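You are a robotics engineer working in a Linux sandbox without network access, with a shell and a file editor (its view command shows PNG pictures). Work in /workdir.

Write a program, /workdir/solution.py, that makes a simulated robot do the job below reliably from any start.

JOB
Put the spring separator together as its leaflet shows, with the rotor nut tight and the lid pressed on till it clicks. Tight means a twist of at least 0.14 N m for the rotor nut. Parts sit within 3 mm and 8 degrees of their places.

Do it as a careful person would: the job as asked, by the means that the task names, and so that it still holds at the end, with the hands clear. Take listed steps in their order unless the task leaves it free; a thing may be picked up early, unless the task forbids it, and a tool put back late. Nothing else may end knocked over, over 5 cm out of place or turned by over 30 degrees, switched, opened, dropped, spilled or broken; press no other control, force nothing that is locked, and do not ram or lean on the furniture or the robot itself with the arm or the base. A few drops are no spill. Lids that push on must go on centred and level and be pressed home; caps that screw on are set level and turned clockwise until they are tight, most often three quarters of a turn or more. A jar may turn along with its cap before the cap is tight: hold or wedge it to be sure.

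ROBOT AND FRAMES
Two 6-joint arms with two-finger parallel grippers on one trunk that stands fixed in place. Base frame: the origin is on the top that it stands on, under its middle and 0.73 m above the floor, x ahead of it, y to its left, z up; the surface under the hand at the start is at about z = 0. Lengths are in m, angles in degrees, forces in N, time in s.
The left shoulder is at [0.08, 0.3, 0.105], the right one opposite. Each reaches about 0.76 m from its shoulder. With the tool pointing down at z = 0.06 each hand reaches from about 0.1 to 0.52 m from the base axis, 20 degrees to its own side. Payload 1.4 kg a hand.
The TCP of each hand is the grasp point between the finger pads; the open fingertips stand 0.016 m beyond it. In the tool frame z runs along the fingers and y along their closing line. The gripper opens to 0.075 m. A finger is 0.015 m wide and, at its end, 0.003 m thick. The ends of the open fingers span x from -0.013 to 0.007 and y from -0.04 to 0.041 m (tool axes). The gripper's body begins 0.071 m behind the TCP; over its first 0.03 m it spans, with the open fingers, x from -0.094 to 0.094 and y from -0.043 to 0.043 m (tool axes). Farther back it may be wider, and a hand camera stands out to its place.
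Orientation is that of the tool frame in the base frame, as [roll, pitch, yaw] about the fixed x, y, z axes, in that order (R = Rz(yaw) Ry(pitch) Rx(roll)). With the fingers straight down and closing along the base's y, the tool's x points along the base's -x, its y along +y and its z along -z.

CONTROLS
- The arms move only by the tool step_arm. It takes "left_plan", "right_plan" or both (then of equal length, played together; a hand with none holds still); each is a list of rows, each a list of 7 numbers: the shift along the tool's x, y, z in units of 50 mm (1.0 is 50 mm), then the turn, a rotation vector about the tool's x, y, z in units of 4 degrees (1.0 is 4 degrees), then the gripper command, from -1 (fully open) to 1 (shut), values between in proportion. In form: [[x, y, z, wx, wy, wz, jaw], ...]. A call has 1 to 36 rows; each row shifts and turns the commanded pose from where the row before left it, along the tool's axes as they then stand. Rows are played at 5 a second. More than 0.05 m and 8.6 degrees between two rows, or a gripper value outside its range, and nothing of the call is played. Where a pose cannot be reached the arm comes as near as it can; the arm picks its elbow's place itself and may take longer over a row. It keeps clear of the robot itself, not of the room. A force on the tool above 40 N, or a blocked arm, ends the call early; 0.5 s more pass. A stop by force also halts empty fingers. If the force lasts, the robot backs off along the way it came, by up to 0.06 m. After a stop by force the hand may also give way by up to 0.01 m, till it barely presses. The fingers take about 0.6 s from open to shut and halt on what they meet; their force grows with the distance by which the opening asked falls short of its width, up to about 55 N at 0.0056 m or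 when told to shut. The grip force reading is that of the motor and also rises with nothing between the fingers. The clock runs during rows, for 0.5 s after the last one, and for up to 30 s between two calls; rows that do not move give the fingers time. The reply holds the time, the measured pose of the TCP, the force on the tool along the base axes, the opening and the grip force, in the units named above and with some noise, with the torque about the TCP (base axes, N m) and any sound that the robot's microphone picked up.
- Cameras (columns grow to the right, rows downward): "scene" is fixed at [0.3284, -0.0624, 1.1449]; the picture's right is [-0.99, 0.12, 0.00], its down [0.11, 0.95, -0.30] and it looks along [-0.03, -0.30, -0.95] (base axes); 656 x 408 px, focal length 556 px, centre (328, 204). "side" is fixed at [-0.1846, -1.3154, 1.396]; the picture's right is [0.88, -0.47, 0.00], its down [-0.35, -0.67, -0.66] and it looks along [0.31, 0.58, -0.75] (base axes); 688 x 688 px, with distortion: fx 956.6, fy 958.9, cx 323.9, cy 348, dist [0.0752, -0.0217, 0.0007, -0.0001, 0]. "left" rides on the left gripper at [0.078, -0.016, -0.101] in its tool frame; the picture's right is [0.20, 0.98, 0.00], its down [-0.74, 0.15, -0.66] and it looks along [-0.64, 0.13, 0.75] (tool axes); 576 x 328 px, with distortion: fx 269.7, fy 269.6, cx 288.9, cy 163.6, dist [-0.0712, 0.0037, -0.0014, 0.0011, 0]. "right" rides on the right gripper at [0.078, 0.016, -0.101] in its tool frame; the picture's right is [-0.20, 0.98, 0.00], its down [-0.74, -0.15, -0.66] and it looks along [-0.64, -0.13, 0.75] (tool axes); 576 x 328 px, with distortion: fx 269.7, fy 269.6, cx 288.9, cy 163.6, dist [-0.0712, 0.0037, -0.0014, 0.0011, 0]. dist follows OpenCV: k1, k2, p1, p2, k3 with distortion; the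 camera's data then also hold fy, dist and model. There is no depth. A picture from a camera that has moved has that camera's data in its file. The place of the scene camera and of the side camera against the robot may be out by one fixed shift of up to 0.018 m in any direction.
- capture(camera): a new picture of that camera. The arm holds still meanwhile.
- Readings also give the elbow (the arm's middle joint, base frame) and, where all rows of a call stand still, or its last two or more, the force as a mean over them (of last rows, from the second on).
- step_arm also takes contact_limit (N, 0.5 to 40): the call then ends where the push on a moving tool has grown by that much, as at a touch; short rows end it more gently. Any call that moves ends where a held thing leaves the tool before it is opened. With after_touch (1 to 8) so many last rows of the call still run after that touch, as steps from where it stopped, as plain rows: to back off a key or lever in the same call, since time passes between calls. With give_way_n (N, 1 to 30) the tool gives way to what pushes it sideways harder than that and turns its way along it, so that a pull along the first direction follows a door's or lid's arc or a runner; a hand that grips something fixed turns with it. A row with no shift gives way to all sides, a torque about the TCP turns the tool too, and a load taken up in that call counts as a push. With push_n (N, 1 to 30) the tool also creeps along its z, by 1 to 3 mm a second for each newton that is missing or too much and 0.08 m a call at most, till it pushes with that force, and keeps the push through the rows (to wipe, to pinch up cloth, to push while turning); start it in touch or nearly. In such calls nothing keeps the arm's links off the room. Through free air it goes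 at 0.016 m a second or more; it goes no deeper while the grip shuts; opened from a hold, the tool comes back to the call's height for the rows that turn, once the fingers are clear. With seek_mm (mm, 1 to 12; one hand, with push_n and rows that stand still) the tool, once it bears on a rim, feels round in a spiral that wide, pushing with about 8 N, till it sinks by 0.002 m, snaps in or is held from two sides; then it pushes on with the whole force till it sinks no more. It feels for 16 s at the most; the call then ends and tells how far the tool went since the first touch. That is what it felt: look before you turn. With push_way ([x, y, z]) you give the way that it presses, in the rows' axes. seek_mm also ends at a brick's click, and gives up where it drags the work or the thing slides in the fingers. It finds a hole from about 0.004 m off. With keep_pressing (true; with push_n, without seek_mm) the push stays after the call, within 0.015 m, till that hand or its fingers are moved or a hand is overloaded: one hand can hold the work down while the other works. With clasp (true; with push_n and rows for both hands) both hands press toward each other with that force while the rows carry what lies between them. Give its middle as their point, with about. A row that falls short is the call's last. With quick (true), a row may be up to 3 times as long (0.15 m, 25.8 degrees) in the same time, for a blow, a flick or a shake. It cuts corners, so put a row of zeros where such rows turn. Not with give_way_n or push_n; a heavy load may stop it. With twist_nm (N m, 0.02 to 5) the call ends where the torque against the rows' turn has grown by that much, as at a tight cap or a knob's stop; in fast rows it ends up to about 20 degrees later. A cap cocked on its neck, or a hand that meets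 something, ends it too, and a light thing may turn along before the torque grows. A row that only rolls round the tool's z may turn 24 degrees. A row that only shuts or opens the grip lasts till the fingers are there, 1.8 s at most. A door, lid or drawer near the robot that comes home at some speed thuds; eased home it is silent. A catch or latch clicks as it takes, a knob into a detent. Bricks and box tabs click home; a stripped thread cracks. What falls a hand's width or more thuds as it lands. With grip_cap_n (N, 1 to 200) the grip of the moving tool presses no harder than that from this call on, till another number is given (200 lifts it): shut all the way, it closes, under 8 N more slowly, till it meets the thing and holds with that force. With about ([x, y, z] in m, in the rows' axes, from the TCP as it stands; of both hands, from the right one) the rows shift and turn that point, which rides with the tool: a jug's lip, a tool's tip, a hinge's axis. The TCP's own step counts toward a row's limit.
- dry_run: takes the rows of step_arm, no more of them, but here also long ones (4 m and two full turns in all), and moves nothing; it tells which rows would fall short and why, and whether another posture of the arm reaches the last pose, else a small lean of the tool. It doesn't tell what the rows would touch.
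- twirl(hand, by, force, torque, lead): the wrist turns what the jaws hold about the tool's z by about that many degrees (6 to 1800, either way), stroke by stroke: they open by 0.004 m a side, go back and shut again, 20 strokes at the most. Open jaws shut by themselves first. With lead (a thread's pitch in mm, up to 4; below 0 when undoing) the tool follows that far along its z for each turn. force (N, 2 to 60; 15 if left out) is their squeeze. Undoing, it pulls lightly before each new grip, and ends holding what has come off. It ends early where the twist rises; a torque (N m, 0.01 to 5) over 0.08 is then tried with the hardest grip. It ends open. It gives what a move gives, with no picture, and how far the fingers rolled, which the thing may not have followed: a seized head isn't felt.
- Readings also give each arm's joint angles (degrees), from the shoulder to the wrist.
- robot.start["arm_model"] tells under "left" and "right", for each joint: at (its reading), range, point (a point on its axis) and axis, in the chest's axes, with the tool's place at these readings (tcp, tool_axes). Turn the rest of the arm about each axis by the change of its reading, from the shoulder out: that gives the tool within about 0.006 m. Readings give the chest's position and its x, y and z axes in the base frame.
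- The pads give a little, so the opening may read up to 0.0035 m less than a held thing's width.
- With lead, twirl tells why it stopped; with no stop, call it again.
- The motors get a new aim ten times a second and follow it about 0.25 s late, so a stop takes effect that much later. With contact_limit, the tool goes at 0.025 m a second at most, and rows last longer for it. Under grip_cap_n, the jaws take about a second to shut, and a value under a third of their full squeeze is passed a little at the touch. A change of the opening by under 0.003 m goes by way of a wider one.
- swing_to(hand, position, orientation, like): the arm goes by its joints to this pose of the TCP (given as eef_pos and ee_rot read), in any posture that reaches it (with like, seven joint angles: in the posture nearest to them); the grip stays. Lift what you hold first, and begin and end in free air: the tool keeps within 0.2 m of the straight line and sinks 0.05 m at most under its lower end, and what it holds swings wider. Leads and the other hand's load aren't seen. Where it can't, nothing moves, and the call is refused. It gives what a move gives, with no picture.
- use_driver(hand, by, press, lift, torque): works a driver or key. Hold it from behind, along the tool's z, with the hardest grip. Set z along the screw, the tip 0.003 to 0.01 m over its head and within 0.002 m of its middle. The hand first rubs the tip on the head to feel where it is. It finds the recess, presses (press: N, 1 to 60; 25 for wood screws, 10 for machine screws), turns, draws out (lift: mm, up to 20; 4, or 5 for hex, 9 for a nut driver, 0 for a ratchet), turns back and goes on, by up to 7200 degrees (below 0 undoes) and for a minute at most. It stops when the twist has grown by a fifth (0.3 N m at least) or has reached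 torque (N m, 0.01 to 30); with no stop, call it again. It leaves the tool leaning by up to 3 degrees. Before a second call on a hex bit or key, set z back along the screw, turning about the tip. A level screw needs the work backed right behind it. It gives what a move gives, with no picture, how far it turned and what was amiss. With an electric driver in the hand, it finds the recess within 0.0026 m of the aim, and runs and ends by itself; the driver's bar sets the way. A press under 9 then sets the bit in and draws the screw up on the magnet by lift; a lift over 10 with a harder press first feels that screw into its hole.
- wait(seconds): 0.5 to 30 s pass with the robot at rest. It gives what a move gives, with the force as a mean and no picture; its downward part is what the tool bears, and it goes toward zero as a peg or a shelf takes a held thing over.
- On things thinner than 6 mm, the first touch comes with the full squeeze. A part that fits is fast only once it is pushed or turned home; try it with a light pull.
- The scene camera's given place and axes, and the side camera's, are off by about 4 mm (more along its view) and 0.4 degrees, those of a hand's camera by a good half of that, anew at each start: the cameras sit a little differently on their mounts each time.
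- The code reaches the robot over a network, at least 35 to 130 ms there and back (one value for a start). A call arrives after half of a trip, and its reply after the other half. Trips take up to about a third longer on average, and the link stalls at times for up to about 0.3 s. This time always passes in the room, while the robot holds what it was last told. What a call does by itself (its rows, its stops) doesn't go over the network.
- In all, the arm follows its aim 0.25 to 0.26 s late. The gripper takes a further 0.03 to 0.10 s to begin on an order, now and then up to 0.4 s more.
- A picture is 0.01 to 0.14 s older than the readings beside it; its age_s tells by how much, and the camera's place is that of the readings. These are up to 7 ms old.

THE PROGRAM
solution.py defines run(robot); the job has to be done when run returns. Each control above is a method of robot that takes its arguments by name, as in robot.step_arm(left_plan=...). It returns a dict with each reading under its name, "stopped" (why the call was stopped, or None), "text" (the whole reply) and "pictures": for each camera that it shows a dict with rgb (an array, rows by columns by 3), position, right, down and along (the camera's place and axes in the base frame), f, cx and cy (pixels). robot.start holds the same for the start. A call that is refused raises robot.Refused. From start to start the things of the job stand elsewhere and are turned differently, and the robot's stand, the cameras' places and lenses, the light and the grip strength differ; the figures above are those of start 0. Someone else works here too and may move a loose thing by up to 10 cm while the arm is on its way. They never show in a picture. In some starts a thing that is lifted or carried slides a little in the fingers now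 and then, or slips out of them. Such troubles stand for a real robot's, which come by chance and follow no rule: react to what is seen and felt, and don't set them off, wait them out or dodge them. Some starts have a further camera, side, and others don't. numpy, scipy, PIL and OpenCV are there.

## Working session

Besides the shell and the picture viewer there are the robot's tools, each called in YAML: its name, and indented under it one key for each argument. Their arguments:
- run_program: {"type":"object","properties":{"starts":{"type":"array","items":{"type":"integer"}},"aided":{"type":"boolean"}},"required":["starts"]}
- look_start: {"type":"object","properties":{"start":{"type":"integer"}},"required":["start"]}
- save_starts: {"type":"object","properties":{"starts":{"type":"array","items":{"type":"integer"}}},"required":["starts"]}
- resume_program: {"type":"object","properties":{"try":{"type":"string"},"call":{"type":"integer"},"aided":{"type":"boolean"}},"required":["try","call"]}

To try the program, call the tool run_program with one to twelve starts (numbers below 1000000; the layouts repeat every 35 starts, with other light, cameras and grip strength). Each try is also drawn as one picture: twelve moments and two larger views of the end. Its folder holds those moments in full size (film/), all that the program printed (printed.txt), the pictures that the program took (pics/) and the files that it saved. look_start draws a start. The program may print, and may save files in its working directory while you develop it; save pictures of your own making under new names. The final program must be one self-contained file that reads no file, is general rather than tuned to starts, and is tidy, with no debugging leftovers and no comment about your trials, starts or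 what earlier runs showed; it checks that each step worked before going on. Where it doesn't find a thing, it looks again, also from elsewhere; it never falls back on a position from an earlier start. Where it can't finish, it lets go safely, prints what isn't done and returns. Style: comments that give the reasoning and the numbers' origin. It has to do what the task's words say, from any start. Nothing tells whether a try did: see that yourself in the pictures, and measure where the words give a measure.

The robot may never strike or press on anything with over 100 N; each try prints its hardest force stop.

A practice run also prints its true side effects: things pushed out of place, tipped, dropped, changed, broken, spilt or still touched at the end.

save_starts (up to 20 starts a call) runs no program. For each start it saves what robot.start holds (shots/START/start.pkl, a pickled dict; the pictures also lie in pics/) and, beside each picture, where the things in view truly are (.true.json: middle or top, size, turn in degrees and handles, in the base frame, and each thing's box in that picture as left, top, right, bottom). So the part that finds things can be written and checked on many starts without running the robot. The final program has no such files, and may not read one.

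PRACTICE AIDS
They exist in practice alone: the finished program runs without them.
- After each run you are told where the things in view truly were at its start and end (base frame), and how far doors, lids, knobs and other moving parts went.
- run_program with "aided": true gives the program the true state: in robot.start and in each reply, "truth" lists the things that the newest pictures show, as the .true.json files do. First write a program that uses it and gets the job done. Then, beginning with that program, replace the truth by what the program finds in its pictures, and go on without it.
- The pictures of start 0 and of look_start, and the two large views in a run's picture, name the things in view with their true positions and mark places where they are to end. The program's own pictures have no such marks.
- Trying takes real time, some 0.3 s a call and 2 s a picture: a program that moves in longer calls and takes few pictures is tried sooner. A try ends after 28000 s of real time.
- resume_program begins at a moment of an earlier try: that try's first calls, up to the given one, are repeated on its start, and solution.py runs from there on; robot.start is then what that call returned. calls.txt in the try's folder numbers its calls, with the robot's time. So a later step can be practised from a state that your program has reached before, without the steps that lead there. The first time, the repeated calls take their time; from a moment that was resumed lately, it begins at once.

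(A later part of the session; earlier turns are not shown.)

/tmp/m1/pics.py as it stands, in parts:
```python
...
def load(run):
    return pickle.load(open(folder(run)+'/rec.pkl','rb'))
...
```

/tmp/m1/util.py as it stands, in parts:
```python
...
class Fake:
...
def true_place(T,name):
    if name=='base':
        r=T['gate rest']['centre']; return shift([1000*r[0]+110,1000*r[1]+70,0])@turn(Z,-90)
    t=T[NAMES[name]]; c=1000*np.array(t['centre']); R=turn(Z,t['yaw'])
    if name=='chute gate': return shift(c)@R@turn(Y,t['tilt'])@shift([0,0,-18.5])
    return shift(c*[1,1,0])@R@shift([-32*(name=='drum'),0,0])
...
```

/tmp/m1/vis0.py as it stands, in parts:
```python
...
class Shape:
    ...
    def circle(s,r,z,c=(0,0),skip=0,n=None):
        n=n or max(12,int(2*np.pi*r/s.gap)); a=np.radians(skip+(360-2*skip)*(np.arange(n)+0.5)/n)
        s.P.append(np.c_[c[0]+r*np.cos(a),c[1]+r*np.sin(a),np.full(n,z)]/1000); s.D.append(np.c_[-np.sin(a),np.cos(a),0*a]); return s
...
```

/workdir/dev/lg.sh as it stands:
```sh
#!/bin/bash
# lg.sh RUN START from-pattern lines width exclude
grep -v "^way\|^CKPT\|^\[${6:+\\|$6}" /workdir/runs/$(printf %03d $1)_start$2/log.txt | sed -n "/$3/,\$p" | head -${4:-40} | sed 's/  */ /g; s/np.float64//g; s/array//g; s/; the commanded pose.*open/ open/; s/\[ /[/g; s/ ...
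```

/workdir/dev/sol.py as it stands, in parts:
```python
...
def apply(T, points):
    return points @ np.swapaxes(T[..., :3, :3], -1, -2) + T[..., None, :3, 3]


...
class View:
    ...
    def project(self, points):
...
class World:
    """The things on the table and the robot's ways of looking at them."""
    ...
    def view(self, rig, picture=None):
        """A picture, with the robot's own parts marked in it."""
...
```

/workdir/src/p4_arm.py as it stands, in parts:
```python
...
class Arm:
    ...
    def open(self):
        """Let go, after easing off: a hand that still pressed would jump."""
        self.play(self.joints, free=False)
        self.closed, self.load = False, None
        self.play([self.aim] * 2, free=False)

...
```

```bash
cd /workdir; cat src/p1_math.py src/p3_view.py
```

```text
"""Put the spring separator together: cup, rotor, nut, drum, gate, lid, hopper.

The program keeps a model of every part and fits it to the edges in its
pictures. The same fits tell how far each arm truly is from its readings, which
is what lets it enter fits of under a millimetre.

Lengths are in mm and angles in degrees, except in the calls to the robot.
Poses are 4 x 4 matrices; most helpers also take stacks of them.
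"""
from functools import cached_property
from itertools import product
from typing import NamedTuple

import cv2
import numpy as np
from scipy.spatial import ConvexHull
from scipy.spatial.transform import Rotation

X, Y, Z = np.eye(3)


class Setback(Exception):
    """A step did not work; the caller may look again and retry."""


# ---------------------------------------------------------------- poses

def motion(twist):
    """The pose with this shift (first three) and rotation vector (last three)."""
    twist = np.asarray(twist, float)
    T = np.zeros(twist.shape[:-1] + (4, 4))
    turns = Rotation.from_rotvec(twist[..., 3:].reshape(-1, 3), degrees=True)
    T[..., :3, :3] = turns.as_matrix().reshape(twist.shape[:-1] + (3, 3))
    T[..., :3, 3] = twist[..., :3]
    T[..., 3, 3] = 1
    return T


def twist_of(T):
    turns = Rotation.from_matrix(T[..., :3, :3].reshape(-1, 3, 3)).as_rotvec(degrees=True)
    return np.concatenate([T[..., :3, 3], turns.reshape(T.shape[:-2] + (3,))], -1)


def shift(by):
    by = np.asarray(by, float)
    return motion(np.concatenate([by, 0 * by], -1))


def turn(axis, angle):
    by = np.asarray(angle, float)[..., None] * axis
    return motion(np.concatenate([0 * by, by], -1))


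def frame(axes, metres):
    """The pose with these three axes (rounded, so made square again) at this place."""
    T = shift(1000 * np.asarray(metres))
    T[:3, :3] = Rotation.from_matrix(np.transpose(axes)).as_matrix()
    return T


def inverse(T):
    return np.linalg.inv(T)


def apply(T, points):
    return points @ np.swapaxes(T[..., :3, :3], -1, -2) + T[..., None, :3, 3]


def length(v):
    return np.linalg.norm(v, axis=-1)


def unit(v):
    return v / np.maximum(length(v), 1e-12)[..., None]


def angle_between(a, b):
    return np.degrees(np.arccos(np.clip((a * b).sum(-1), -1, 1)))


def between(A, B, parts):
    """Poses on the straight way from A to B, at these parts of it."""
    step = twist_of(inverse(A) @ B)
    return A @ motion(np.multiply.outer(parts, step))


DOWN = turn(Y, 180)  # fingers down, closing along y, the camera toward -x


# ---------------------------------------------------------------- pictures

# Colours as log(red / green), log(blue / green) and log(green), each less the
# table's in the same picture, which takes out the camera's cast and exposure.
# Each entry holds the middle and the spread of the three.
COLOURS = {
    'blue': ((-0.72, 0.82, -0.6), (0.22, 0.16, 0.8)),
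    'orange': ((0.46, -0.65, -0.25), (0.12, 0.35, 0.6)),
    'grey': ((-0.23, 0.27, 0.05), (0.035, 0.045, 0.3)),
    'steel': ((-0.20, 0.24, 0.3), (0.045, 0.055, 0.33)),
    'cream': ((-0.16, 0.135, 0.35), (0.03, 0.04, 0.3)),
    'black': ((-0.18, 0.24, -0.72), (0.055, 0.07, 0.28)),
    'paper': ((-0.20, 0.21, 0.55), (0.04, 0.05, 0.25)),
    'wood': ((0.08, -0.12, -0.15), (0.025, 0.05, 0.4)),
}
FAR = 3000.0  # beyond everything on the table


class View:
    """One picture, taken by `rig` at `joints`. A `pose` is in the camera's frame, a `place` in the base frame."""

    def __init__(self, picture, rig, joints):
        self.rig, self.joints = rig, joints
        self.rgb = picture['rgb'].astype(np.float32)
        self.size = np.array(self.rgb.shape[1::-1])
        self.focal = np.array([picture['f'], picture.get('fy', picture['f'])])
        self.centre = np.array([picture['cx'], picture['cy']]) - 0.5  # counted from a pixel's middle
        self.lens = np.array(picture.get('dist', np.zeros(5)), float)
        self.robot_depth = np.full(self.rgb.shape[:2], FAR, np.float32)
        self.tints = {}
        self.refresh()

    def refresh(self):
        """Take up what has been learnt of the camera's errors."""
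        self.pose = self.rig.camera(self.joints, self.rig.errors)
        self.from_base = inverse(self.pose)

    def project(self, points):
        depth = np.where(points[..., 2] > 10, points[..., 2], np.nan)
        x, y = points[..., 0] / depth, points[..., 1] / depth
        k1, k2, p1, p2, k3 = self.lens
        r = x * x + y * y
        gain = np.where(r < 3, 1 + r * (k1 + r * (k2 + r * k3)), np.nan)  # the lens model folds back far out
        return np.stack([x * gain + 2 * p1 * x * y + p2 * (r + 2 * x * x),
                         y * gain + 2 * p2 * x * y + p1 * (r + 2 * y * y)], -1) * self.focal + self.centre

    def rays(self, pixels):
        flat = ((np.asarray(pixels, float) - self.centre) / self.focal).reshape(-1, 1, 2)
        flat = cv2.undistortPoints(flat, np.eye(3), self.lens).reshape(-1, 2)
        return unit(np.c_[flat, np.ones(len(flat))])

    def shows(self, points):
        """Which points lie in the picture and not behind the robot."""
        pixels = np.nan_to_num(self.project(points), nan=-1)
        inside = ((pixels > 3) & (pixels < self.size - 4)).all(-1)
        u, v = np.round(pixels * inside[:, None]).astype(int).T
        return inside & (length(points) < self.robot_depth[v, u])

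    def cover_balls(self, centres, radii):
        pixels, far = self.project(centres), length(centres)
        for i in np.argsort(-far):
            if far[i] > 2 * radii[i] and np.isfinite(pixels[i]).all():
                size = radii[i] * self.focal[0] / centres[i, 2]
                cv2.circle(self.robot_depth, tuple(pixels[i].astype(int)), int(size) + 1, float(far[i]), -1)

    def cover_block(self, corners, margin):
        pixels = self.project(corners)
        outline = cv2.convexHull(pixels[np.isfinite(pixels).all(1)].astype(np.int32))
        cv2.fillConvexPoly(self.robot_depth, outline, 0)
        cv2.polylines(self.robot_depth, [outline], True, 0, 2 * margin)

    @cached_property
    def sharp(self):
        """Log brightness, so that an edge counts the same in shade and in sun; 20 keeps the grain of black down."""
        return np.log(cv2.GaussianBlur(self.rgb, (0, 0), 0.6) + 20)

    @cached_property
    def hues(self):
        red, green, blue = np.moveaxis(np.log(cv2.GaussianBlur(self.rgb, (0, 0), 0.9) + 8), -1, 0)
        hues = np.dstack([red - green, blue - green, green])
        spots = apply(self.from_base, TABLE_GRID)
        u, v = np.round(self.project(spots[self.shows(spots)])).astype(int).T
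        found = hues[v, u]
        brown = found[(found[:, 0] - found[:, 1] > 0.3) & (np.abs(found[:, 0] - 0.25) < 0.2)]
        return hues - (np.median(brown, 0) if len(brown) > 10 else (0.25, -0.33, 4.7))

    def tint(self, colour):
        """From 0 to 1, how well each pixel has this colour."""
        if colour not in self.tints:
            middle, spread = np.float32(COLOURS[colour])
            off = (((self.hues - middle) / spread) ** 2).sum(-1)
            self.tints[colour] = np.float32((self.robot_depth == FAR) / (1 + (off / 6) ** 3))
        return self.tints[colour]

    @cached_property
    def ridges(self):
        """From 0 to 1, how clearly an edge crosses each pixel, for eight directions of its normal."""
        image = cv2.GaussianBlur(self.sharp, (0, 0), 0.7)
        gx, gy = cv2.Sobel(image, -1, 1, 0) / 8, cv2.Sobel(image, -1, 0, 1) / 8
        slopes = np.float32([length(gx * np.cos(a) + gy * np.sin(a)) for a in np.arange(8) * np.pi / 8])
        clear = np.maximum(slopes - np.roll(slopes, 4, 0), 0)
        return clear / (clear + 0.04)

    def outline(self, shape, pose, others):
        """The edge points to be seen: on the shape, in the picture, their normals there, and their share of all."""
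        eye = inverse(pose)[:3, 3]
        points, tangents = shape.edges(eye)
        # Points closer than two pixels would only repeat each other.
        stride = max(1, round(2 * length(eye - shape.middle) / (shape.pitch * self.focal[0])))
        points, tangents = points[::stride], tangents[::stride]
        keep = np.flatnonzero(~shape.hides(eye, points))
        whole = max(len(keep), 1)
        keep = keep[self.shows(apply(pose, points[keep]))]
        keep = keep[~hidden_by(others, apply(pose, points[keep]))]
        pixels = self.project(apply(pose, points[keep]))
        along = unit(self.project(apply(pose, points[keep] + 0.1 * tangents[keep])) - pixels)
        return points[keep], pixels, np.c_[-along[:, 1], along[:, 0]], len(keep) / whole

    def slopes(self, pose, points, twists):
        """How the points' pixels move with each twist."""
        return 100 * (self.project(apply(pose @ motion(0.01 * twists), points)) - self.project(apply(pose, points)))

    def sweep(self, thing, pose, others, ways):
        """Slide the model to and fro by two twists; gives the best score (0 to 1) and the pose that has it."""
        points, pixels, normals, share = self.outline(thing.shape, pose, others)
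        if len(points) < 12:
            return 0.0, pose
        some = slice(None, None, 1 + len(points) // 150)
        points, pixels, normals = points[some], pixels[some], normals[some]
        slopes = np.nan_to_num(self.slopes(pose, points, ways))
        first, second = (np.linspace(-1, 1, 2 * int(np.clip(length(slope).mean() / 2, 3, 30)) + 1)  # 2 px steps
                         for slope in slopes)
        moves = first[:, None, None, None] * slopes[0] + second[:, None, None] * slopes[1]

        def sample(maps, layer, at):
            u, v = np.moveaxis((moves + at + 0.5).astype(np.int32), -1, 0)
            return maps[layer, np.clip(v, 0, self.size[1] - 1), np.clip(u, 0, self.size[0] - 1)]

        # The thing's colour should be on the model beside each edge, and not off it.
        back, sides = inverse(pose), (pixels + 2 * normals, pixels - 2 * normals)
        on = thing.shape.hides(back[:3, 3], apply(back, FAR * self.rays(np.vstack(sides))))
        tints = np.concatenate([sample(self.tint(thing.colour)[None], 0, side) for side in sides], -1)
        colour = tints @ np.where(on, 1 / max(on.sum(), 1), -0.7 / max((~on).sum(), 1))
        way = np.round(np.arctan2(normals[:, 1], normals[:, 0]) * 8 / np.pi).astype(int) % 8
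        score = 0.65 * sample(self.ridges, way, pixels).mean(-1) + 0.35 * colour
        i, j = np.unravel_index(score.argmax(), score.shape)
        return float(score.max()) * min(1, 0.6 + share), pose @ motion(first[i] * ways[0] + second[j] * ways[1])

    def find_on_table(self, thing, seed, lies, others, reach, swing):
        """The best score and place within `reach` of the seed and a turn of `swing`, in ever finer rounds."""
        place, period = shift(seed) @ lies, thing.period if abs(lies[2, 2]) > 0.99 else 360
        size = thing.shape.radius * self.focal[0] / length(self.pose[:3, 3] - place[:3, 3])
        step = np.clip(300 / size, 2, 15)  # moves the model's rim by five pixels
        near = 4 * thing.shape.radius / size
        for reach, swing, step in ((reach, swing, 3 * step), (max(reach / 3, near), swing, step),
                                   (near, 0.7 * step, step / 3)):
            count = int(min(swing, period / 2) / step + 0.5)
            pivot = shift((place @ inverse(lies))[:3, 3])
            turned = pivot @ turn(Z, step * np.arange(-count, count + 1)) @ inverse(pivot) @ place
            score, pose = best_of(self.sweep(thing, self.from_base @ T, others, np.c_[reach * T[:2, :3], np.zeros((2, 3))])
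                                  for T in turned)
            place = self.pose @ pose
        return score, place

    def find_near(self, thing, pose, others, doubt):
        """The best fit within three standard deviations; `doubt` is the pose's covariance in the thing's frame."""
        points, _, normals, _ = self.outline(thing.shape, pose, others)
        if len(points) < 12:
            return None
        # Search along the ways of being wrong that move the edges most.
        root = np.linalg.cholesky(doubt)
        moves = np.nan_to_num((self.slopes(pose, points, root.T) * normals).sum(-1))
        ways, sizes, _ = np.linalg.svd(moves, full_matrices=False)
        ways, pixels = 3 * (root @ ways).T, 3 * sizes / np.sqrt(len(points))
        for share, pair, outer in ((1, [0, 1], 2), (0.4, [0, 1], 3), (0.4, [2, 3], 4), (0.15, [0, 1], 5)):
            count = int(min(share * pixels[outer] / 2.5, 5))
            score, pose = best_of(self.sweep(thing, pose @ motion(share * t * ways[outer]), others, share * ways[pair])
                                  for t in np.arange(-count, count + 1) / max(count, 1))
            if pixels[0] < 8:
                break
        return self.align(thing, pose, others, doubt, score)

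    def blobs(self, thing, others):
        """Places on the table with much of the thing's colour, the best first."""
        xs, ys = (np.arange(TABLE_GRID[0, i], TABLE_GRID[-1, i], 4) for i in (0, 1))
        height = apply(thing.rests[0], thing.shape.middle[None])[0, 2]
        spots = np.stack(np.meshgrid(xs, ys, height, indexing='ij'), -1).reshape(-1, 3)
        points = apply(self.from_base, spots)
        clear = np.flatnonzero(self.shows(points))
        clear = clear[~hidden_by(others, points[clear])]
        u, v = np.round(self.project(points[clear])).astype(int).T
        plan = np.zeros((len(xs), len(ys)), np.float32)
        plan.flat[clear] = self.tint(thing.colour)[v, u]
        size = thing.shape.radius / 4
        plan = cv2.GaussianBlur(plan, (0, 0), 0.4 * size) - 0.7 * cv2.GaussianBlur(plan, (0, 0), size)
        window = np.ones((2 * int(0.7 * size) + 1,) * 2)
        peaks = np.flatnonzero((plan == cv2.dilate(plan, window)) & (plan > 0.08))
        return spots[peaks[np.argsort(-plan.flat[peaks])]] * [1, 1, 0]

    def nearest_edges(self, pixels, normals, width):
        """How far along each normal the likeliest edge lies, and how strong it is."""
        t = np.arange(-np.ceil(2.5 * width) - 1, np.ceil(2.5 * width) + 1.01, 0.5)
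        profile = 0
        for aside in (-1, 0, 1):
            grid = np.float32((pixels + aside * normals[:, ::-1] * [-1, 1])[:, None] + t[:, None] * normals[:, None])
            profile = profile + cv2.remap(self.sharp, grid, None, cv2.INTER_LINEAR, borderMode=cv2.BORDER_REPLICATE)
        # Back from the log: an edge lies where the plain brightness is half way.
        level = np.exp(profile / 3)
        slope = length((level[:, 2:] - level[:, :-2]) / level.mean(1, keepdims=True))
        before, peak, after, t = slope[:, :-2], slope[:, 1:-1], slope[:, 2:], t[2:-2]
        merit = np.where((peak >= before) & (peak > after), np.sqrt(peak) * np.exp(-0.5 * (t / width) ** 2), 0)
        pick = np.arange(len(pixels)), merit.argmax(1)
        found = merit[pick] > 0
        bend = np.minimum(before[pick] - 2 * peak[pick] + after[pick], -1e-9)
        return t[pick[1]] + 0.25 * found * (before[pick] - after[pick]) / bend, peak[pick] * found

    def align(self, thing, pose, others, doubt, score):
        """Pull the model onto the picture's edges, to a fraction of a pixel."""
        start, firmness = pose, inverse(doubt)
        for width in (2, 1.5, 1.2, 1, 1):
            points, pixels, normals, share = self.outline(thing.shape, pose, others)
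            if len(points) < 12:
                return None
            gaps, strength = self.nearest_edges(pixels, normals, width)
            J = np.nan_to_num((self.slopes(pose, points, np.eye(6)) * normals).sum(-1).T)
            step, home = np.zeros(6), twist_of(inverse(pose) @ start)
            for _ in range(4):
                weight = np.minimum(strength / 0.12, 1) / (1 + ((gaps - J @ step) / (0.5 * width)) ** 2) / width ** 2
                H, b = J.T @ (J * weight[:, None]), J.T @ (weight * gaps)
                step = np.linalg.solve(H + firmness, b + firmness @ home)
            pose = pose @ motion(step)
        matched = np.mean((np.abs(gaps - J @ step) < 0.7) & (strength > 0.03))
        # Blur moves an outline by up to a quarter of a mm, which makes the thing seem nearer or farther.
        depth = np.r_[inverse(pose)[:3, 3] - thing.shape.middle, 0, 0, 0] * 0.25 / thing.shape.radius
        return Fit(self, pose, H, b - H @ step, depth, score * matched, share)


class Fit(NamedTuple):
    view: View
    pose: np.ndarray
    H: np.ndarray   # what the edges alone say: a twist x from this pose costs x'Hx - 2b'x
    b: np.ndarray
    depth: np.ndarray  # the twist along the line of sight that it may be off by, whatever H says
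    merit: float    # right fits have 0.5 to 0.8, wrong ones seldom over 0.35
    share: float    # how much of the thing is in view


def best_of(scored):
    return max(scored, key=lambda pair: pair[0])


def hidden_by(others, points):
    """Which points (camera frame) lie behind one of the other (shape, pose) pairs."""
    hidden, ways = np.zeros(len(points), bool), unit(points)
    for shape, pose in others:
        middle = apply(pose, shape.middle[None])[0]
        near = length(np.cross(ways, middle)) < shape.radius
        if near.any():
            back = inverse(pose)
            hidden[near] |= shape.hides(back[:3, 3], apply(back, points[near]))
    return hidden


# The part of the table that the two arms can reach, every 20 mm.
TABLE_GRID = np.array([(x, y, 0.0) for x in range(0, 661, 20) for y in range(-720, 501, 20)])
```

```bash
cd /workdir; cat runs/023_start7/log.txt | cut -c1-200 | head -22; ls runs/023_start7 runs/023_start7/film; python3 - <<'E'
import pickle,numpy as np
for s in range(35):
    st=pickle.load(open(f'shots/{s}/start.pkl','rb'))
    print(s, np.round(np.array(st['left_eef_pos'])*1000).astype(int), np.round(st['left_joint angles']).astype(int), '|', np.round(np.array(st['right_eef_pos'])*1000).astype(int), np.round(st['right_joint angles']).astype(int), 'side' in st['pictures'])
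E
```

```text
look scene 
search scene leaflet [0.59 0.56 0.54 0.36 0.35 0.33 0.25] [529. 195.   0.]
search scene leaflet [0.48 0.44] [ 518. -440.    0.]
search scene base [] None
search scene drum [0.64 0.15 0.13] [ 365. -199.    0.]
search scene lid [0.69 0.19] [ 340. -584.    0.]
search scene catch cup [0.22] [ 417. -304.    0.]
search scene rotor [0.55 0.31] [ 192. -169.    0.]
search scene hopper [0.65 0.2 ] [ 128. -537.   -0.]
search scene gate rest [0.21] [ 388. -151.   -0.]
search scene chute gate [0.36 0.33 0.31 0.26] [431. 362.   6.]
search scene rotor nut [0.84 0.34 0.2  0.19] [ 452. -104.    0.]
look side rotor 0.56 r nut 0.41 drum 0.63 lid 0.64 opper 0.66
search side base [0.49] [ 336. -377.    0.]
search side catch cup [0.66 0.16 0.11] [ 417. -303.    0.]
search side gate rest [0.56] [ 228. -446.    0.]
search side chute gate [0.54 0.21 0.18] [ 270. -264.    6.]
way left 15.0 (4, np.float64(0.0), np.float64(0.0))
REPLY stopped in row 14 (left hand): the arm was blocked; the commanded pose is now the measured one {'the left forearm leant on something, up to 18 N': '', 'stops so far': 1, 'stopped in row 14 (left
Traceback (most recent call last):
  File "solution.py", line 2051, in run
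    main(robot, fitter)
runs/023_start7:
calls.txt
ckpt.pkl
film
film.png
log.txt
pics
printed.txt
rec.pkl
solution.py
states.pkl

runs/023_start7/film:
00_0s.png
01_0s.png
02_0s.png
03_15s.png
04_15s.png
05_15s.png
06_15s.png
07_15s.png
08_15s.png
09_18s.png
10_18s.png
11_18s.png
0 [397 297 114] [ 0 26  0 76 80 90  0] | [  84 -643  120] [-79  17   0  86  77  90 -78] True
1 [397 297 113] [ 0 26  0 76 80 90  0] | [ 398 -297  121] [ 0 26  0 73 82 90  0] True
2 [397 297 126] [ 0 26  0 72 83 90  0] | [ 399 -297  128] [ 0 26  0 72 83 90  0] True
3 [397 297 102] [ 0 26  0 78 77 90  0] | [ 398 -297  119] [ 0 26  0 74 82 90  0] True
4 [396 297 114] [ 0 26  0 76 80 90  0] | [ 398 -297  121] [ 0 26  0 73 82 90  0] True
5 [396 297 118] [ 0 26  0 75 81 90  0] | [ 397 -297  124] [ 0 26  0 72 83 90  0] True
6 [398 296 114] [ 0 26  0 76 80 90  0] | [ 398 -297  121] [ 0 26  0 73 82 90  0] True
7 [395 297 127] [ 0 26  0 72 84 90  0] | [ 400 -297  128] [ 0 26  0 72 83 90  0] True
8 [397 297 114] [ 0 26  0 76 80 90  0] | [ 397 -297  121] [ 0 26  0 73 82 90  0] True
9 [398 297 114] [ 0 26  0 76 80 90  0] | [ 397 -297  121] [ 0 26  0 73 82 90  0] True
10 [395 297 115] [ 0 26  0 76 81 90  0] | [ 398 -297  121] [ 0 26  0 73 82 90  0] True
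11 [398 297 111] [ 0 26  0 76 79 90  0] | [ 398 -297  120] [ 0 26  0 73 82 90  0] True
12 [396 297 113] [ 0 26  0 76 80 90  0] | [ 398 -297  120] [ 0 26  0 73 82 90  0] True
13 [398 297 114] [ 0 26  0 76 80 90  0] | [ 398 -297  121] [ 0 26  0 73 82 90  0] True
14 [395 297 114] [ 0 26  0 76 80 90  0] | [ 398 -297  120] [ 0 26  0 74 82 90  0] True
15 [398 297 113] [ 0 26  0 76 79 90  0] | [ 397 -297  121] [ 0 26  0 73 82 90  0] True
16 [397 297 112] [ 0 26  0 76 80 90  0] | [ 398 -297  119] [ 0 26  0 74 82 90  0] True
17 [398 297 112] [ 0 26  0 76 79 90  0] | [ 399 -297  119] [ 0 26  0 74 82 90  0] True
18 [398 297 121] [ 0 26  0 74 81 90  0] | [ 398 -298  126] [ 0 26  0 72 83 90  1] True
19 [399 297 113] [ 0 26  0 76 80 90  0] | [ 397 -298  121] [ 0 26  0 73 82 90  0] True
20 [397 297 113] [ 0 26  0 76 80 90  0] | [ 398 -297  121] [ 0 26  0 73 82 90  0] True
21 [398 297 102] [ 0 26  0 79 77 90  0] | [ 398 -297  120] [ 0 26  0 73 82 90  0] True
22 [399 297 112] [ 0 26  0 76 79 90  0] | [ 398 -297  120] [ 0 26  0 73 82 90  0] True
23 [397 297 112] [ 0 26  0 76 79 90  0] | [ 398 -297  119] [ 0 26  0 74 82 90  0] True
24 [397 297 113] [ 0 26  0 76 80 90  0] | [ 398 -297  120] [ 0 26  0 73 82 90  1] True
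25 [398 297 113] [ 0 26  0 76 80 90  0] | [ 187 -628  120] [-62  21   0  81  78  90 -62] True
26 [398 297 114] [ 0 26  0 76 80 90  0] | [ 398 -297  120] [ 0 26  0 73 82 90  0] True
27 [398 297 114] [ 0 26  0 76 80 90  0] | [ 398 -297  121] [ 0 26  0 73 82 90  0] True
28 [398 297 126] [ 0 26  0 72 83 90  0] | [ 399 -297  128] [ 0 26  0 72 83 90  0] True
29 [398 297 115] [ 0 26  0 76 80 90  0] | [ 187 -628  121] [-62  21   0  80  78  90 -62] True
30 [398 297 112] [ 0 26  0 76 79 90  0] | [ 398 -298  120] [ 0 26  0 73 82 90  0] True
31 [397 297 114] [ 0 26  0 76 80 90  0] | [ 398 -297  121] [ 0 26  0 73 82 90  0] True
32 [398 297 114] [ 0 26  0 76 80 90  0] | [ 398 -298  121] [ 0 26  0 73 82 90  0] True
33 [398 297 112] [ 0 26  0 76 79 90  0] | [ 187 -628  119] [-62  21   0  81  78  91 -62] True
34 [397 297 105] [ 0 26  0 78 78 90  0] | [ 398 -296  119] [ 0 26  0 74 82 90  1] True
```

View /workdir/runs/023_start7/film.png

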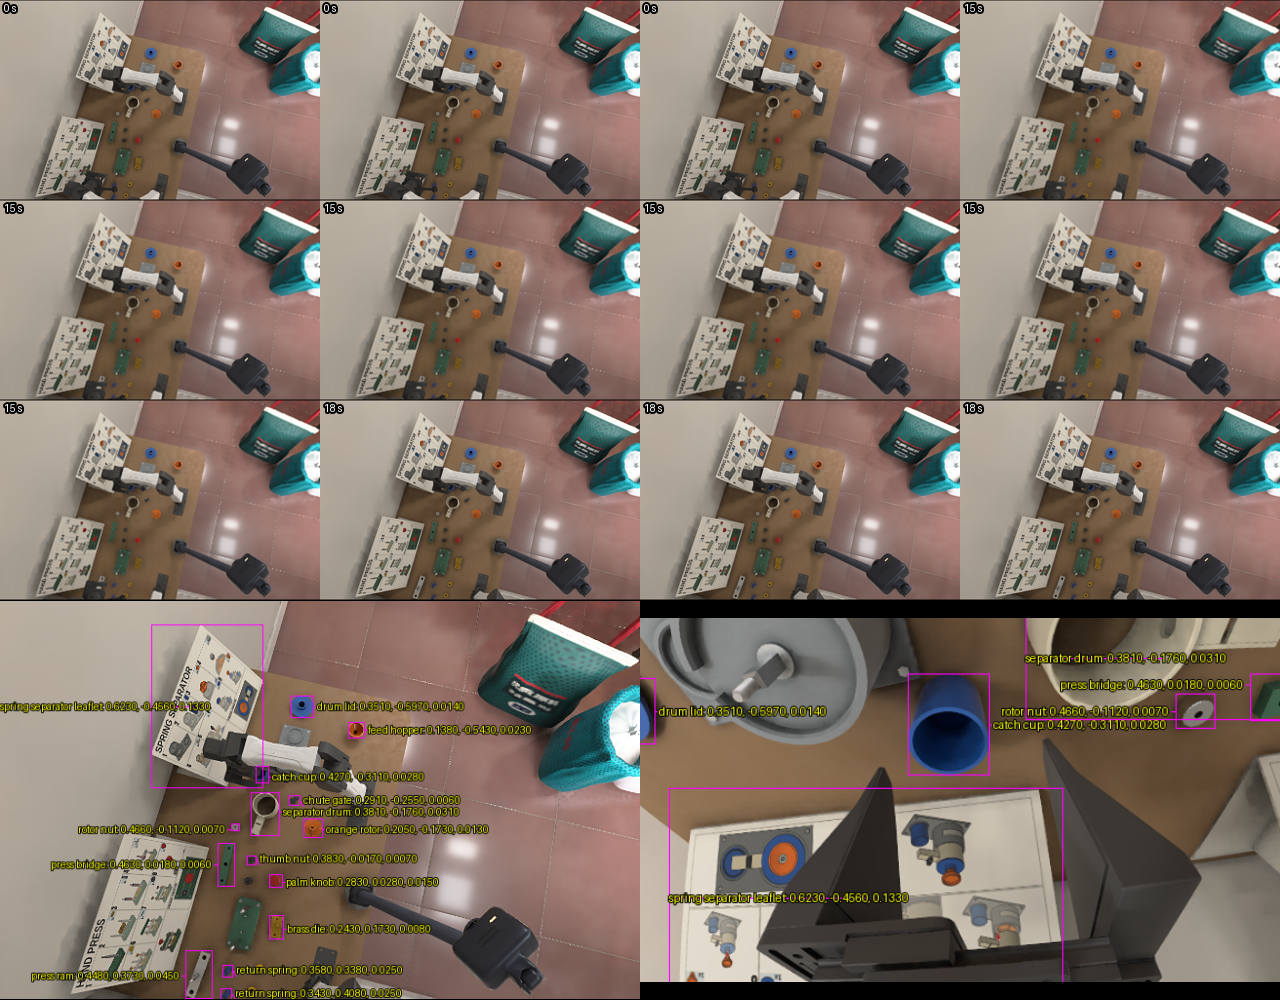

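```bash
cd /workdir; ls runs/023_start7/pics shots/7/pics; cat runs/023_start7/calls.txt | cut -c1-300; python3 - <<'E'
import cv2,numpy as np
ims=[cv2.resize(cv2.imread(f'shots/{s}/pics/000_side.png'),(430,430)) for s in (7,2,28,3,14,25)]
cv2.imwrite('/tmp/a.png',np.vstack([np.hstack(ims[:3]),np.hstack(ims[3:])]))
import pickle
st,calls=pickle.load(open('runs/023_start7/rec.pkl','rb'))
for c in calls: print(c[2]['text'][:900])
E
```

```text
runs/023_start7/pics:
000_left.json
000_left.png
000_right.json
000_right.png
000_scene.json
000_scene.png
000_side.json
000_side.png

shots/7/pics:
000_left.json
000_left.png
000_left.true.json
000_right.json
000_right.png
000_right.true.json
000_scene.json
000_scene.png
000_scene.true.json
000_side.json
000_side.png
000_side.true.json
1 14.6 s step_arm
2 17.8 s step_arm
t: 14.6
left_eef_pos: [0.3708, 0.2975, 0.2338]
left_ee_rot: [-179.6, 18.3, 179.9]
left_ft_force: [3.0, -0.7, 2.6]
left_ft_torque: [0.06, 0.03, -0.03]
left_opening: 0.075
left_gripper_force: 0.1
left_joint angles: [0.2, 6.3, 0.0, 72.0, 83.3, 89.6, 0.1]
left_elbow: [0.109, 0.3, 0.3669]
right_eef_pos: [0.3997, -0.2968, 0.1278]
right_ee_rot: [179.8, -0.8, -180.0]
right_ft_force: [-0.2, 1.2, 0.5]
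right_ft_torque: [0.04, -0.01, 0.02]
right_opening: 0.075
right_gripper_force: 0.1
right_joint angles: [0.4, 26.1, 0.0, 71.9, 82.8, 89.8, 0.4]
right_elbow: [0.196, -0.299, 0.3421]
left joints allow a turn about the tool's z of: [120.0, -120.0]
chest position: [-0.0002, -0.0, 0.1049]
chest axes: [[1.0, 0.0, 0.0], [0.0, 1.0, 0.0], [0.0, 0.0, 1.0]]
t: 17.8
left_eef_pos: [0.217, 0.3879, 0.2241]
left_ee_rot: [-161.4, 25.3, -141.5]
left_ft_force: [-1.4, -0.5, -0.9]
left_ft_torque: [-0.11, 0.03, -0.09]
left_opening: 0.075
left_gripper_force: 0.1
left_joint angles: [-47.5, -27.3, 0.0, 104.2, 80.9, 67.8, -8.8]
left_elbow: [-0.008, 0.2262, 0.34]
right_eef_pos: [0.3997, -0.2967, 0.1279]
right_ee_rot: [179.8, -0.8, -180.0]
right_ft_force: [0.0, 0.7, -0.1]
right_ft_torque: [0.0, 0.0, -0.03]
right_opening: 0.075
right_gripper_force: 0.0
right_joint angles: [0.4, 26.1, 0.0, 71.9, 82.8, 89.8, 0.4]
right_elbow: [0.196, -0.299, 0.3421]
left joints allow a turn about the tool's z of: [120.0, -140.0]
the left forearm leant on something, up to 18 N
chest position: [-0.0002, -0.0, 0.1049]
chest axes: [[1.0, 0.0001, 0.0], [-0.0001, 1.0, 0.0], [0.0, 0.0, 1.0]]
stops so far: 1
stopped in row 14 (left hand): the arm was blocked; the commanded pose is now
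```

View /tmp/a.png

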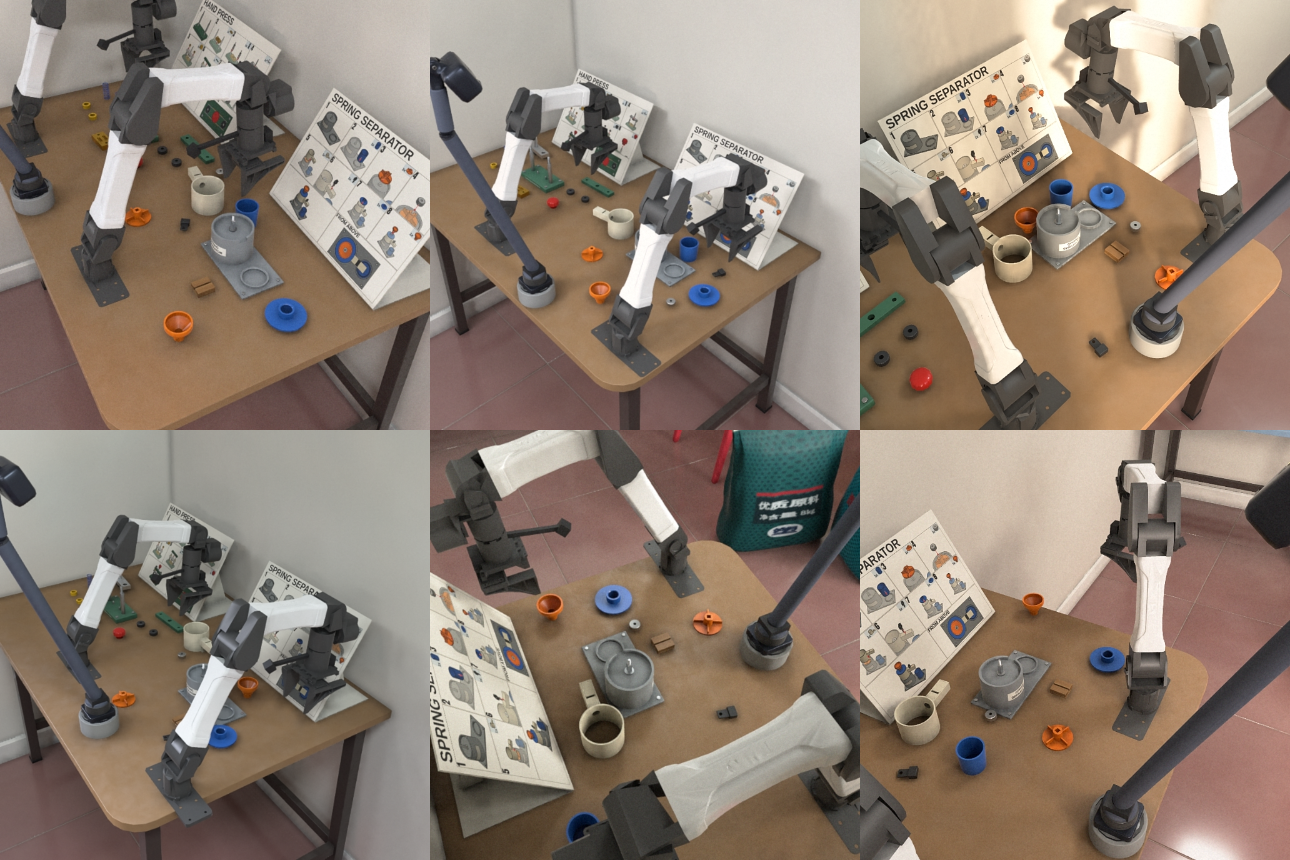

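```bash
cd /workdir; cat dev/util.py | head -40; cat dev/lay.py; dev/lg.sh 23 3 "." 75 150 | tail -22; grep -n "" runs/023_start3/log.txt | sed -n 272,300p | cut -c1-190
```

```text
import sys,pickle,time; sys.path.insert(0,'/workdir/dev')
from sol import *
from mont import mont
from lay import things as true_things
np.set_printoptions(linewidth=200,suppress=True,precision=2)
class Fake:
    def __init__(s,i): s.start=pickle.load(open(f'/workdir/shots/{i}/start.pkl','rb'))
    def capture(s,camera): return s.start
NAMES={'catch cup':'catch cup','rotor':'orange rotor','rotor nut':'rotor nut','drum':'separator drum','chute gate':'chute gate','lid':'drum lid','hopper':'feed hopper','gate rest':'gate rest'}
def true_place(T,name):
    if name=='base':
        r=T['gate rest']['centre']; return shift([1000*r[0]+110,1000*r[1]+70,0])@turn(Z,-90)
    t=T[NAMES[name]]; c=1000*np.array(t['centre']); R=turn(Z,t['yaw'])
    if name=='chute gate': return shift(c)@R@turn(Y,t['tilt'])@shift([0,0,-18.5])
    return shift(c*[1,1,0])@R@shift([-32*(name=='drum'),0,0])
def true_leaflets(T):
    return [shift(1000*np.array(t['centre'])*[1,1,0])@turn(Z,t['yaw']+90)@shift([-96.5,0,0]) for k,t in T.items() if 'leaflet' in k]
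def draw(view,items,scale=2,mask=True):
    im=view.rgb[...,::-1].astype(np.uint8).copy()
    if mask: m=view.robot_depth<FAR; im[m]=im[m]//2+np.uint8([60,0,60])
    im=cv2.resize(im,None,fx=scale,fy=scale,interpolation=cv2.INTER_CUBIC)
    for k,(sh,P) in enumerate(items):
        _,uv,_,_=view.outline(sh,P,[o for j,o in enumerate(items) if j!=k])
        for u in uv: cv2.circle(im,tuple(np.round(((u+0.5)*scale-0.5)*16).astype(int)),12,(0,255,0),-1,cv2.LINE_AA,4)
    return im
import json,glob,numpy as np
def things(i):
    out={}
    for c in ('scene','side','left','right'):
        try: t=json.load(open(f'/workdir/shots/{i}/pics/000_{c}.true.json'))['things']
        except Exception: continue
        seen={}
        for x in t:
            k=x['name']; seen[k]=seen.get(k,0)+1
            out[k+('' if seen[k]==1 else '2')]=x
    return out
if __name__=='__main__':
    for i in range(35):
        t=things(i); r=t['gate rest']['centre']
        s=f"{i:2d} M({r[0]+.11:.3f},{r[1]+.07:.3f}) "
        for k,a in (('catch cup','cup'),('orange rotor','rot'),('rotor nut','nut'),('separator drum','dr'),('chute gate','g'),('drum lid','lid'),('feed hopper','hop')):
            c=t[k]['centre']; s+=f"{a}({c[0]*100:.0f},{c[1]*100:.0f}"+(f",{t[k]['yaw']:.0f}" if a in('dr','g') else '')+") "
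        for k in t:
            if 'leaflet' in k: c=t[k]['centre']; s+=f"{k[0]}L({c[0]*100:.0f},{c[1]*100:.0f},{t[k]['yaw']:.0f}) "
        print(s)
 hover 43.0 [-0.32 0.73 44.75 0.2 -0.06 -0.02] F [0.2 -0.5 0.2] M [0.01 0.06 0.03] lag [0.01 0.04 -0.16 0.1 0.06 0.01] open 18.9
look right base 0.56 h cup 0.70 r nut 0.42 drum 0.60 opper 0.65
 load rotor merit 0.62 share 0.65 chi 3.4 off anchor [0.21 -0.78 -0.17 -0.28 -0.44 -1.13] open 18.9
 hover 39.5 [-0.24 0.68 39.85 -0.25 -0.17 -0.22] F [-0.7 -0.9 0.3] M [0.01 -0.06 0.02] lag [-0.03 0.14 -0.2 0.15 -0.01 0.04] open 18.9
 hover 38.0 [0.3 0.18 37.88 -0.33 -0.38 -0.15] F [0.7 0.8 0.3] M [0. 0. 0.] lag [-0.02 0.15 -0.19 0.19 0.01 0.02] open 18.9
 down [0.78 0.08 29.45 -0.11 -0.17 -0.14] F [0.9 1. -0.4] M [-0.01 0. 0.02] lag [-0.07 0.07 0.37 -0.23 0.04 0.06] open 18.9
 hover 29.0 [0.43 0.31 27.44 -0.11 -0.17 -0.14] F [1.6 1.9 2.1] M [-0.08 0.05 -0.03] lag [-0.02 0.05 0.04 -0.03 0.01 0.02] open 18.9
look right base 0.54 h cup 0.76 r nut 0.45 drum 0.61 opper 0.66
 load rotor merit 0.65 share 0.65 chi 3.5 off anchor [0.25 -0.76 -0.17 -0.35 -0.14 -1.19] open 18.9
 hover 25.5 [-0.44 -0.83 24.72 0.01 0.13 0.18] F [6.9 5.6 2.3] M [-0.01 0.03 0.03] lag [0.03 -0.05 0.12 -0.1 -0.03 -0.01] open 18.9
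 hover 24.0 [0.3 0.37 24.44 0.08 0.21 0.08] F [0.5 1.2 1.] M [0. 0. 0.] lag [-0.04 -0.07 0.06 -0.06 -0.04 -0.05] open 18.9
 down [0.23 0.67 16.75 0.08 0.07 0.05] F [-2.4 -1.2 -2.] M [0.05 -0.02 -0.03] lag [-0.1 -0.05 0.25 -0.3 -0.02 -0.15] open 18.9
 press 2.5 [-0.01 0.36 -1.18 0.16 0.13 0.05] F [-1.9 -1.2 1.] M [0.08 -0.03 -0.01] lag [-0.02 -0.75 -0.07 -0.64 0.07 -0.09] open 18.9
seated rotor [-0.01 0.36 -1.18 0.16 0.13 0.05]
look right base 0.64 h cup 0.80 rotor 0.64 r nut 0.48 opper 0.64
released rotor [-0.07 -0.25 -0.25 0.43 0.33 -0.18]
ERRAND right rotor nut seat w 24.2 gap 40.2 down 0.92 t 117.5
look right r nut 0.61 drum 0.47
shut [-0.07 -0.31 -0.46 0.05 0.1 -0.08] 23.3 [-0.06 0.45 -0.97 0.21 0. -0.18]
 track drum share 0.20 merit 0.24 chi 10.2
look right 
 load rotor nut merit 0.43 share 0.48 chi 4.2 off anchor [-0.52 -0.64 -0.35 -0.12 -0.24 0.35] open 23.3
272:look scene base 0.53  rest 0.56 h cup 0.57 rotor 0.57 r nut 0.72  gate 0.60 lid 0.77 opper 0.62
273:search scene drum [0.65] [420. 214.   0.]
274:[267]
275:look side base 0.37  rest 0.61 h cup 0.58 rotor 0.45 r nut 0.49 lid 0.67
276:CKPT 267
277:ERRAND right drum seat w 24 gap 40 down 0.79 t 427.0
278:way right 6.7 (4, np.float64(0.0), np.float64(0.0))
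279:[269]
280:look right base 0.52 drum 0.58 opper 0.48
281:CKPT 269
282:ERRAND right drum seat w 24 gap 40 down 0.86 t 439.1
283:way right 0.6 (4, np.float64(0.0), np.float64(0.0))
284:[271]
285:look right drum 0.65
286:shut [-0.5   0.24 -1.04 -0.14 -0.17 -0.23] 23.7 [-1.9  -0.35 -0.66  0.22 -0.45  0.03]
287:REPLY stopped in row 1 (right hand): the held thing left the tool; the commanded pose is now the measured one {'stopped in row 1 (right hand)': 'the held thing left the tool; the command
288:SETBACK the right arm does not reach that far
289:CKPT 280
290:way right 0.8 (4, np.float64(0.0), np.int64(0))
291:way left 11.2 (4, np.float64(0.0), np.float64(0.0))
292:[283]
293:look scene base 0.52  rest 0.56 h cup 0.57 rotor 0.57 r nut 0.72  gate 0.60 lid 0.78 opper 0.62
294:search scene drum [0.63] [419. 206.   0.]
295:[284]
296:look side base 0.37  rest 0.61 h cup 0.54 rotor 0.47 r nut 0.48 lid 0.66
297:CKPT 284
298:ERRAND right drum seat w 24 gap 40 down 0.87 t 460.1
299:way right 6.3 (4, np.float64(0.0), np.float64(0.0))
300:[286]
```

```bash
cd /workdir; grep -n "" runs/023_start3/log.txt | sed -n '1,18p;62,76p;255,273p;298,330p' | grep -v "CKPT\|:\[" | sed 's/  */ /g' | cut -c1-150; python3 dev/lay.py | sed -n '4p;8p'
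```

```text
1:look scene 
2:search scene leaflet [0.58 0.58 0.54 0.54 0.27 0.27 0.26 0.24 0.21] [497. -58. 0.]
3:search scene leaflet [0.55 0.54 0.21] [500. 550. 0.]
4:search scene base [0.54 0.18] [311. -17. -0.]
5:search scene drum [0.57 0.17] [434. 223. 0.]
6:search scene lid [0.75 0.22] [ 250. -188. 0.]
7:search scene catch cup [0.79] [396. 32. 0.]
8:search scene rotor [0.62 0.33] [112. 84. 0.]
9:search scene hopper [0.61] [415. -80. -0.]
10:search scene gate rest [0.56] [200. -87. -0.]
11:search scene chute gate [0.59 0.32 0.3 ] [ 126. -116. 6.]
12:search scene rotor nut [0.73 0.14] [356. 184. 0.]
13:look side base 0.50 rotor 0.59 r nut 0.48 drum 0.54 lid 0.57 opper 0.57
14:way left 15.0 (4, np.float64(0.0), np.float64(0.0))
15:way right 15.0 (4, np.float64(0.0), np.int64(0))
17:way right 9.3 (4, np.float64(0.0), np.float64(0.0))
62: press 2.5 [ 0.03 -0.56 0.83 -0.08 -0.01 -0.12] F [-0.8 -0.6 0.8] M [ 0. -0.04 -0.03] lag [-0.06 -0.5 -0.37 0.05 -0.19 0.07] open 53.4
63:seated catch cup [ 0.03 -0.56 0.83 -0.08 -0.01 -0.12]
65:look right base 0.51 h cup 0.77 lid 0.77 opper 0.57
66:released catch cup [ 0.91 -0.54 0.22 0.08 0.01 -0.01]
68:ERRAND right rotor seat w 20 gap 36 down 0.99 t 79.0
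69:way right 0.8 (4, np.float64(32.0), np.float64(0.0))
70:REPLY None {'right hand out of reach, approached as far as the arm can': 'row 22 (row 22: the arm would meet the other arm; short by 0.005 m and 2.
71:SETBACK the right arm was stopped on its way
73:ERRAND right rotor seat w 20 gap 36 down 0.97 t 85.7
74:way right 0.8 (4, np.float64(0.0), np.float64(0.0))
76:look right rotor 0.54
255:look left base 0.38
256:way left 1.1 (4, np.float64(0.0), np.float64(0.0))
258:look left 
259:way left 0.3 (4, np.float64(0.0), np.float64(0.0))
261:look left 
262:way left 0.7 (4, np.float64(0.0), np.float64(0.0))
264:look left 
265:way left 0.8 (4, np.float64(0.0), np.float64(0.0))
267:look left 
269:way right 3.0 (4, np.float64(0.0), np.int64(0))
270:way left 6.6 (4, np.float64(0.0), np.float64(0.0))
272:look scene base 0.53 rest 0.56 h cup 0.57 rotor 0.57 r nut 0.72 gate 0.60 lid 0.77 opper 0.62
273:search scene drum [0.65] [420. 214. 0.]
298:ERRAND right drum seat w 24 gap 40 down 0.87 t 460.1
299:way right 6.3 (4, np.float64(0.0), np.float64(0.0))
301:look right base 0.52 drum 0.59 opper 0.52
303:ERRAND right drum seat w 24 gap 40 down 0.86 t 468.6
304:way right 0.8 (4, np.float64(0.0), np.float64(8.0))
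306:look right drum 0.61
307:shut [ 0.26 0.04 -0.52 0.02 -0.14 -0.18] 23.5 [ 0.19 0.94 -1.25 -0.12 0.06 -0.1 ]
309:look right 
310: load drum merit 0.54 share 0.31 chi 5.2 off anchor [-0.74 -0.59 -0.42 -0.46 0.25 -0.08] open 23.5
311:way right 0.8 (4, np.float64(0.0), np.float64(8.0))
313:look right base 0.49 rotor 0.62 opper 0.74
314: load drum merit 0.54 share 0.30 chi 5.7 off anchor [-0.68 -0.69 -0.26 -0.82 0.72 0.38] open 23.5
315: hover 54.0 [ 1.44 -0.95 50.29 -0.41 -0.48 0.16] F [-1.8 0.1 -1.9] M [-0.13 0.02 -0.05] lag [-0.01 0.09 0.08 0.04 0.03 -0.08] open 23.5
316: hover 15.0 [-0.3 0.6 16.15 -0.16 -0.2 -0.1 ] F [4.1 1.9 1.1] M [-0.04 0.04 0. ] lag [ 0.02 0.11 -0.21 0.16 0.04 0.04] open 23.5
318:look right base 0.41 h cup 0.73 opper 0.67
319: load drum merit 0.55 share 0.30 chi 6.1 off anchor [-0.73 -0.67 -0.31 -0.9 0.63 0.39] open 23.5
320: hover 11.5 [-0.98 0.19 11.64 0.17 0.19 -0.02] F [5.4 2.6 1.9] M [-0.11 0.02 0.08] lag [ 0.03 -0.04 0.06 -0.12 -0. 0.05] open 23.5
321: hover 10.0 [-0.9 0.67 10.86 0.33 0.21 0.17] F [-0.2 -0.6 -1.2] M [-0.02 -0.01 -0.05] lag [ 0.01 -0.03 0.01 -0.08 -0.01 -0.04] open 23.5
322: hover 9.5 [ 0.44 0.86 10.12 0.09 0.11 -0.07] F [2.2 1.7 1.8] M [-0.15 0.03 -0.04] lag [-0.06 -0.02 -0.01 0. -0.02 -0.03] open 23.5
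323: hover 9.5 [-0.68 -0.42 10.15 0.09 0.09 0.03] F [2. 0.6 0.4] M [-0.08 0. 0.05] lag [ 0.04 -0.04 0.01 -0.02 0.01 0.04] open 23.5
324: hover 9.5 [ 0.17 0.35 9.72 0. 0.1 -0.02] F [ 0.5 0. -0.6] M [-0.07 0.02 0.02] lag [-0.04 -0.01 0. -0.01 -0.03 -0.02] open 23.5
325: down [-0.59 0.45 4.07 0.17 0.2 -0.02] F [1. 0.1 0.7] M [-0.07 0.02 -0.02] lag [ 0.01 -0.13 0.1 -0.25 -0.05 0.06] open 23.5
326: press 2.5 [-0.45 0.16 -0.53 -0.07 -0.02 -0.07] F [-1.1 -0.9 2. ] M [0.03 0.06 0.05] lag [ 0.06 -0.47 -0.64 -0.5 -1.21 0.15] open 23.5
327:seated drum [-0.45 0.16 -0.53 -0.07 -0.02 -0.07]
329:look right base 0.47 h cup 0.69 drum 0.63 opper 0.67
330:released drum [ 0.1 0.27 0.39 0.95 0.04 -0.02]
 3 M(0.298,-0.032) cup(38,2) rot(10,7) nut(34,17) dr(42,18,-91) g(13,-14,-16) lid(24,-21) hop(40,-10) sL(58,-7,-90) hL(58,54,-90) 
 7 M(0.348,-0.382) cup(43,-31) rot(20,-17) nut(47,-11) dr(38,-18,85) g(29,-26,55) lid(35,-60) hop(14,-54) hL(63,19,-90) sL(62,-46,-92) 
```

```bash
cd /workdir; export OMP_NUM_THREADS=1 OPENBLAS_NUM_THREADS=1; cat > dev/t20.py <<'E'
from util import *
ims=[]
for s in (2,3,7,25,14,28):
    w=World(Fake(s)); T=true_things(s); b=true_place(T,'base')[:3,3]
    v=w.view(w.cameras[1],w.robot.start['pictures']['side'])
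    im=v.rgb[...,::-1].astype(np.uint8).copy()
    def line(a,c,col):
        p=v.project(apply(v.from_base,b+np.linspace(a,c,60))); 
        for u in p[np.isfinite(p).all(1)]: cv2.circle(im,tuple(np.round(u).astype(int)),1,col,-1)
    for y in (-330,800,850,900): line([-400,y,0],[350,y,0],(0,255,0))
    for x in (300,350,400): line([x,-330,0],[x,900,0],(0,0,255))
    ims.append(cv2.resize(im,(500,500),interpolation=cv2.INTER_AREA)); print(s,b)
cv2.imwrite('/tmp/a.png',np.vstack([np.hstack(ims[:3]),np.hstack(ims[3:])]))
E
cd dev; python3 t20.py
```

```text
2 [348. -82.   0.]
3 [298. -32.   0.]
7 [ 348. -382.    0.]
25 [ 348. -182.    0.]
14 [298. -32.   0.]
28 [298. -32.   0.]
```

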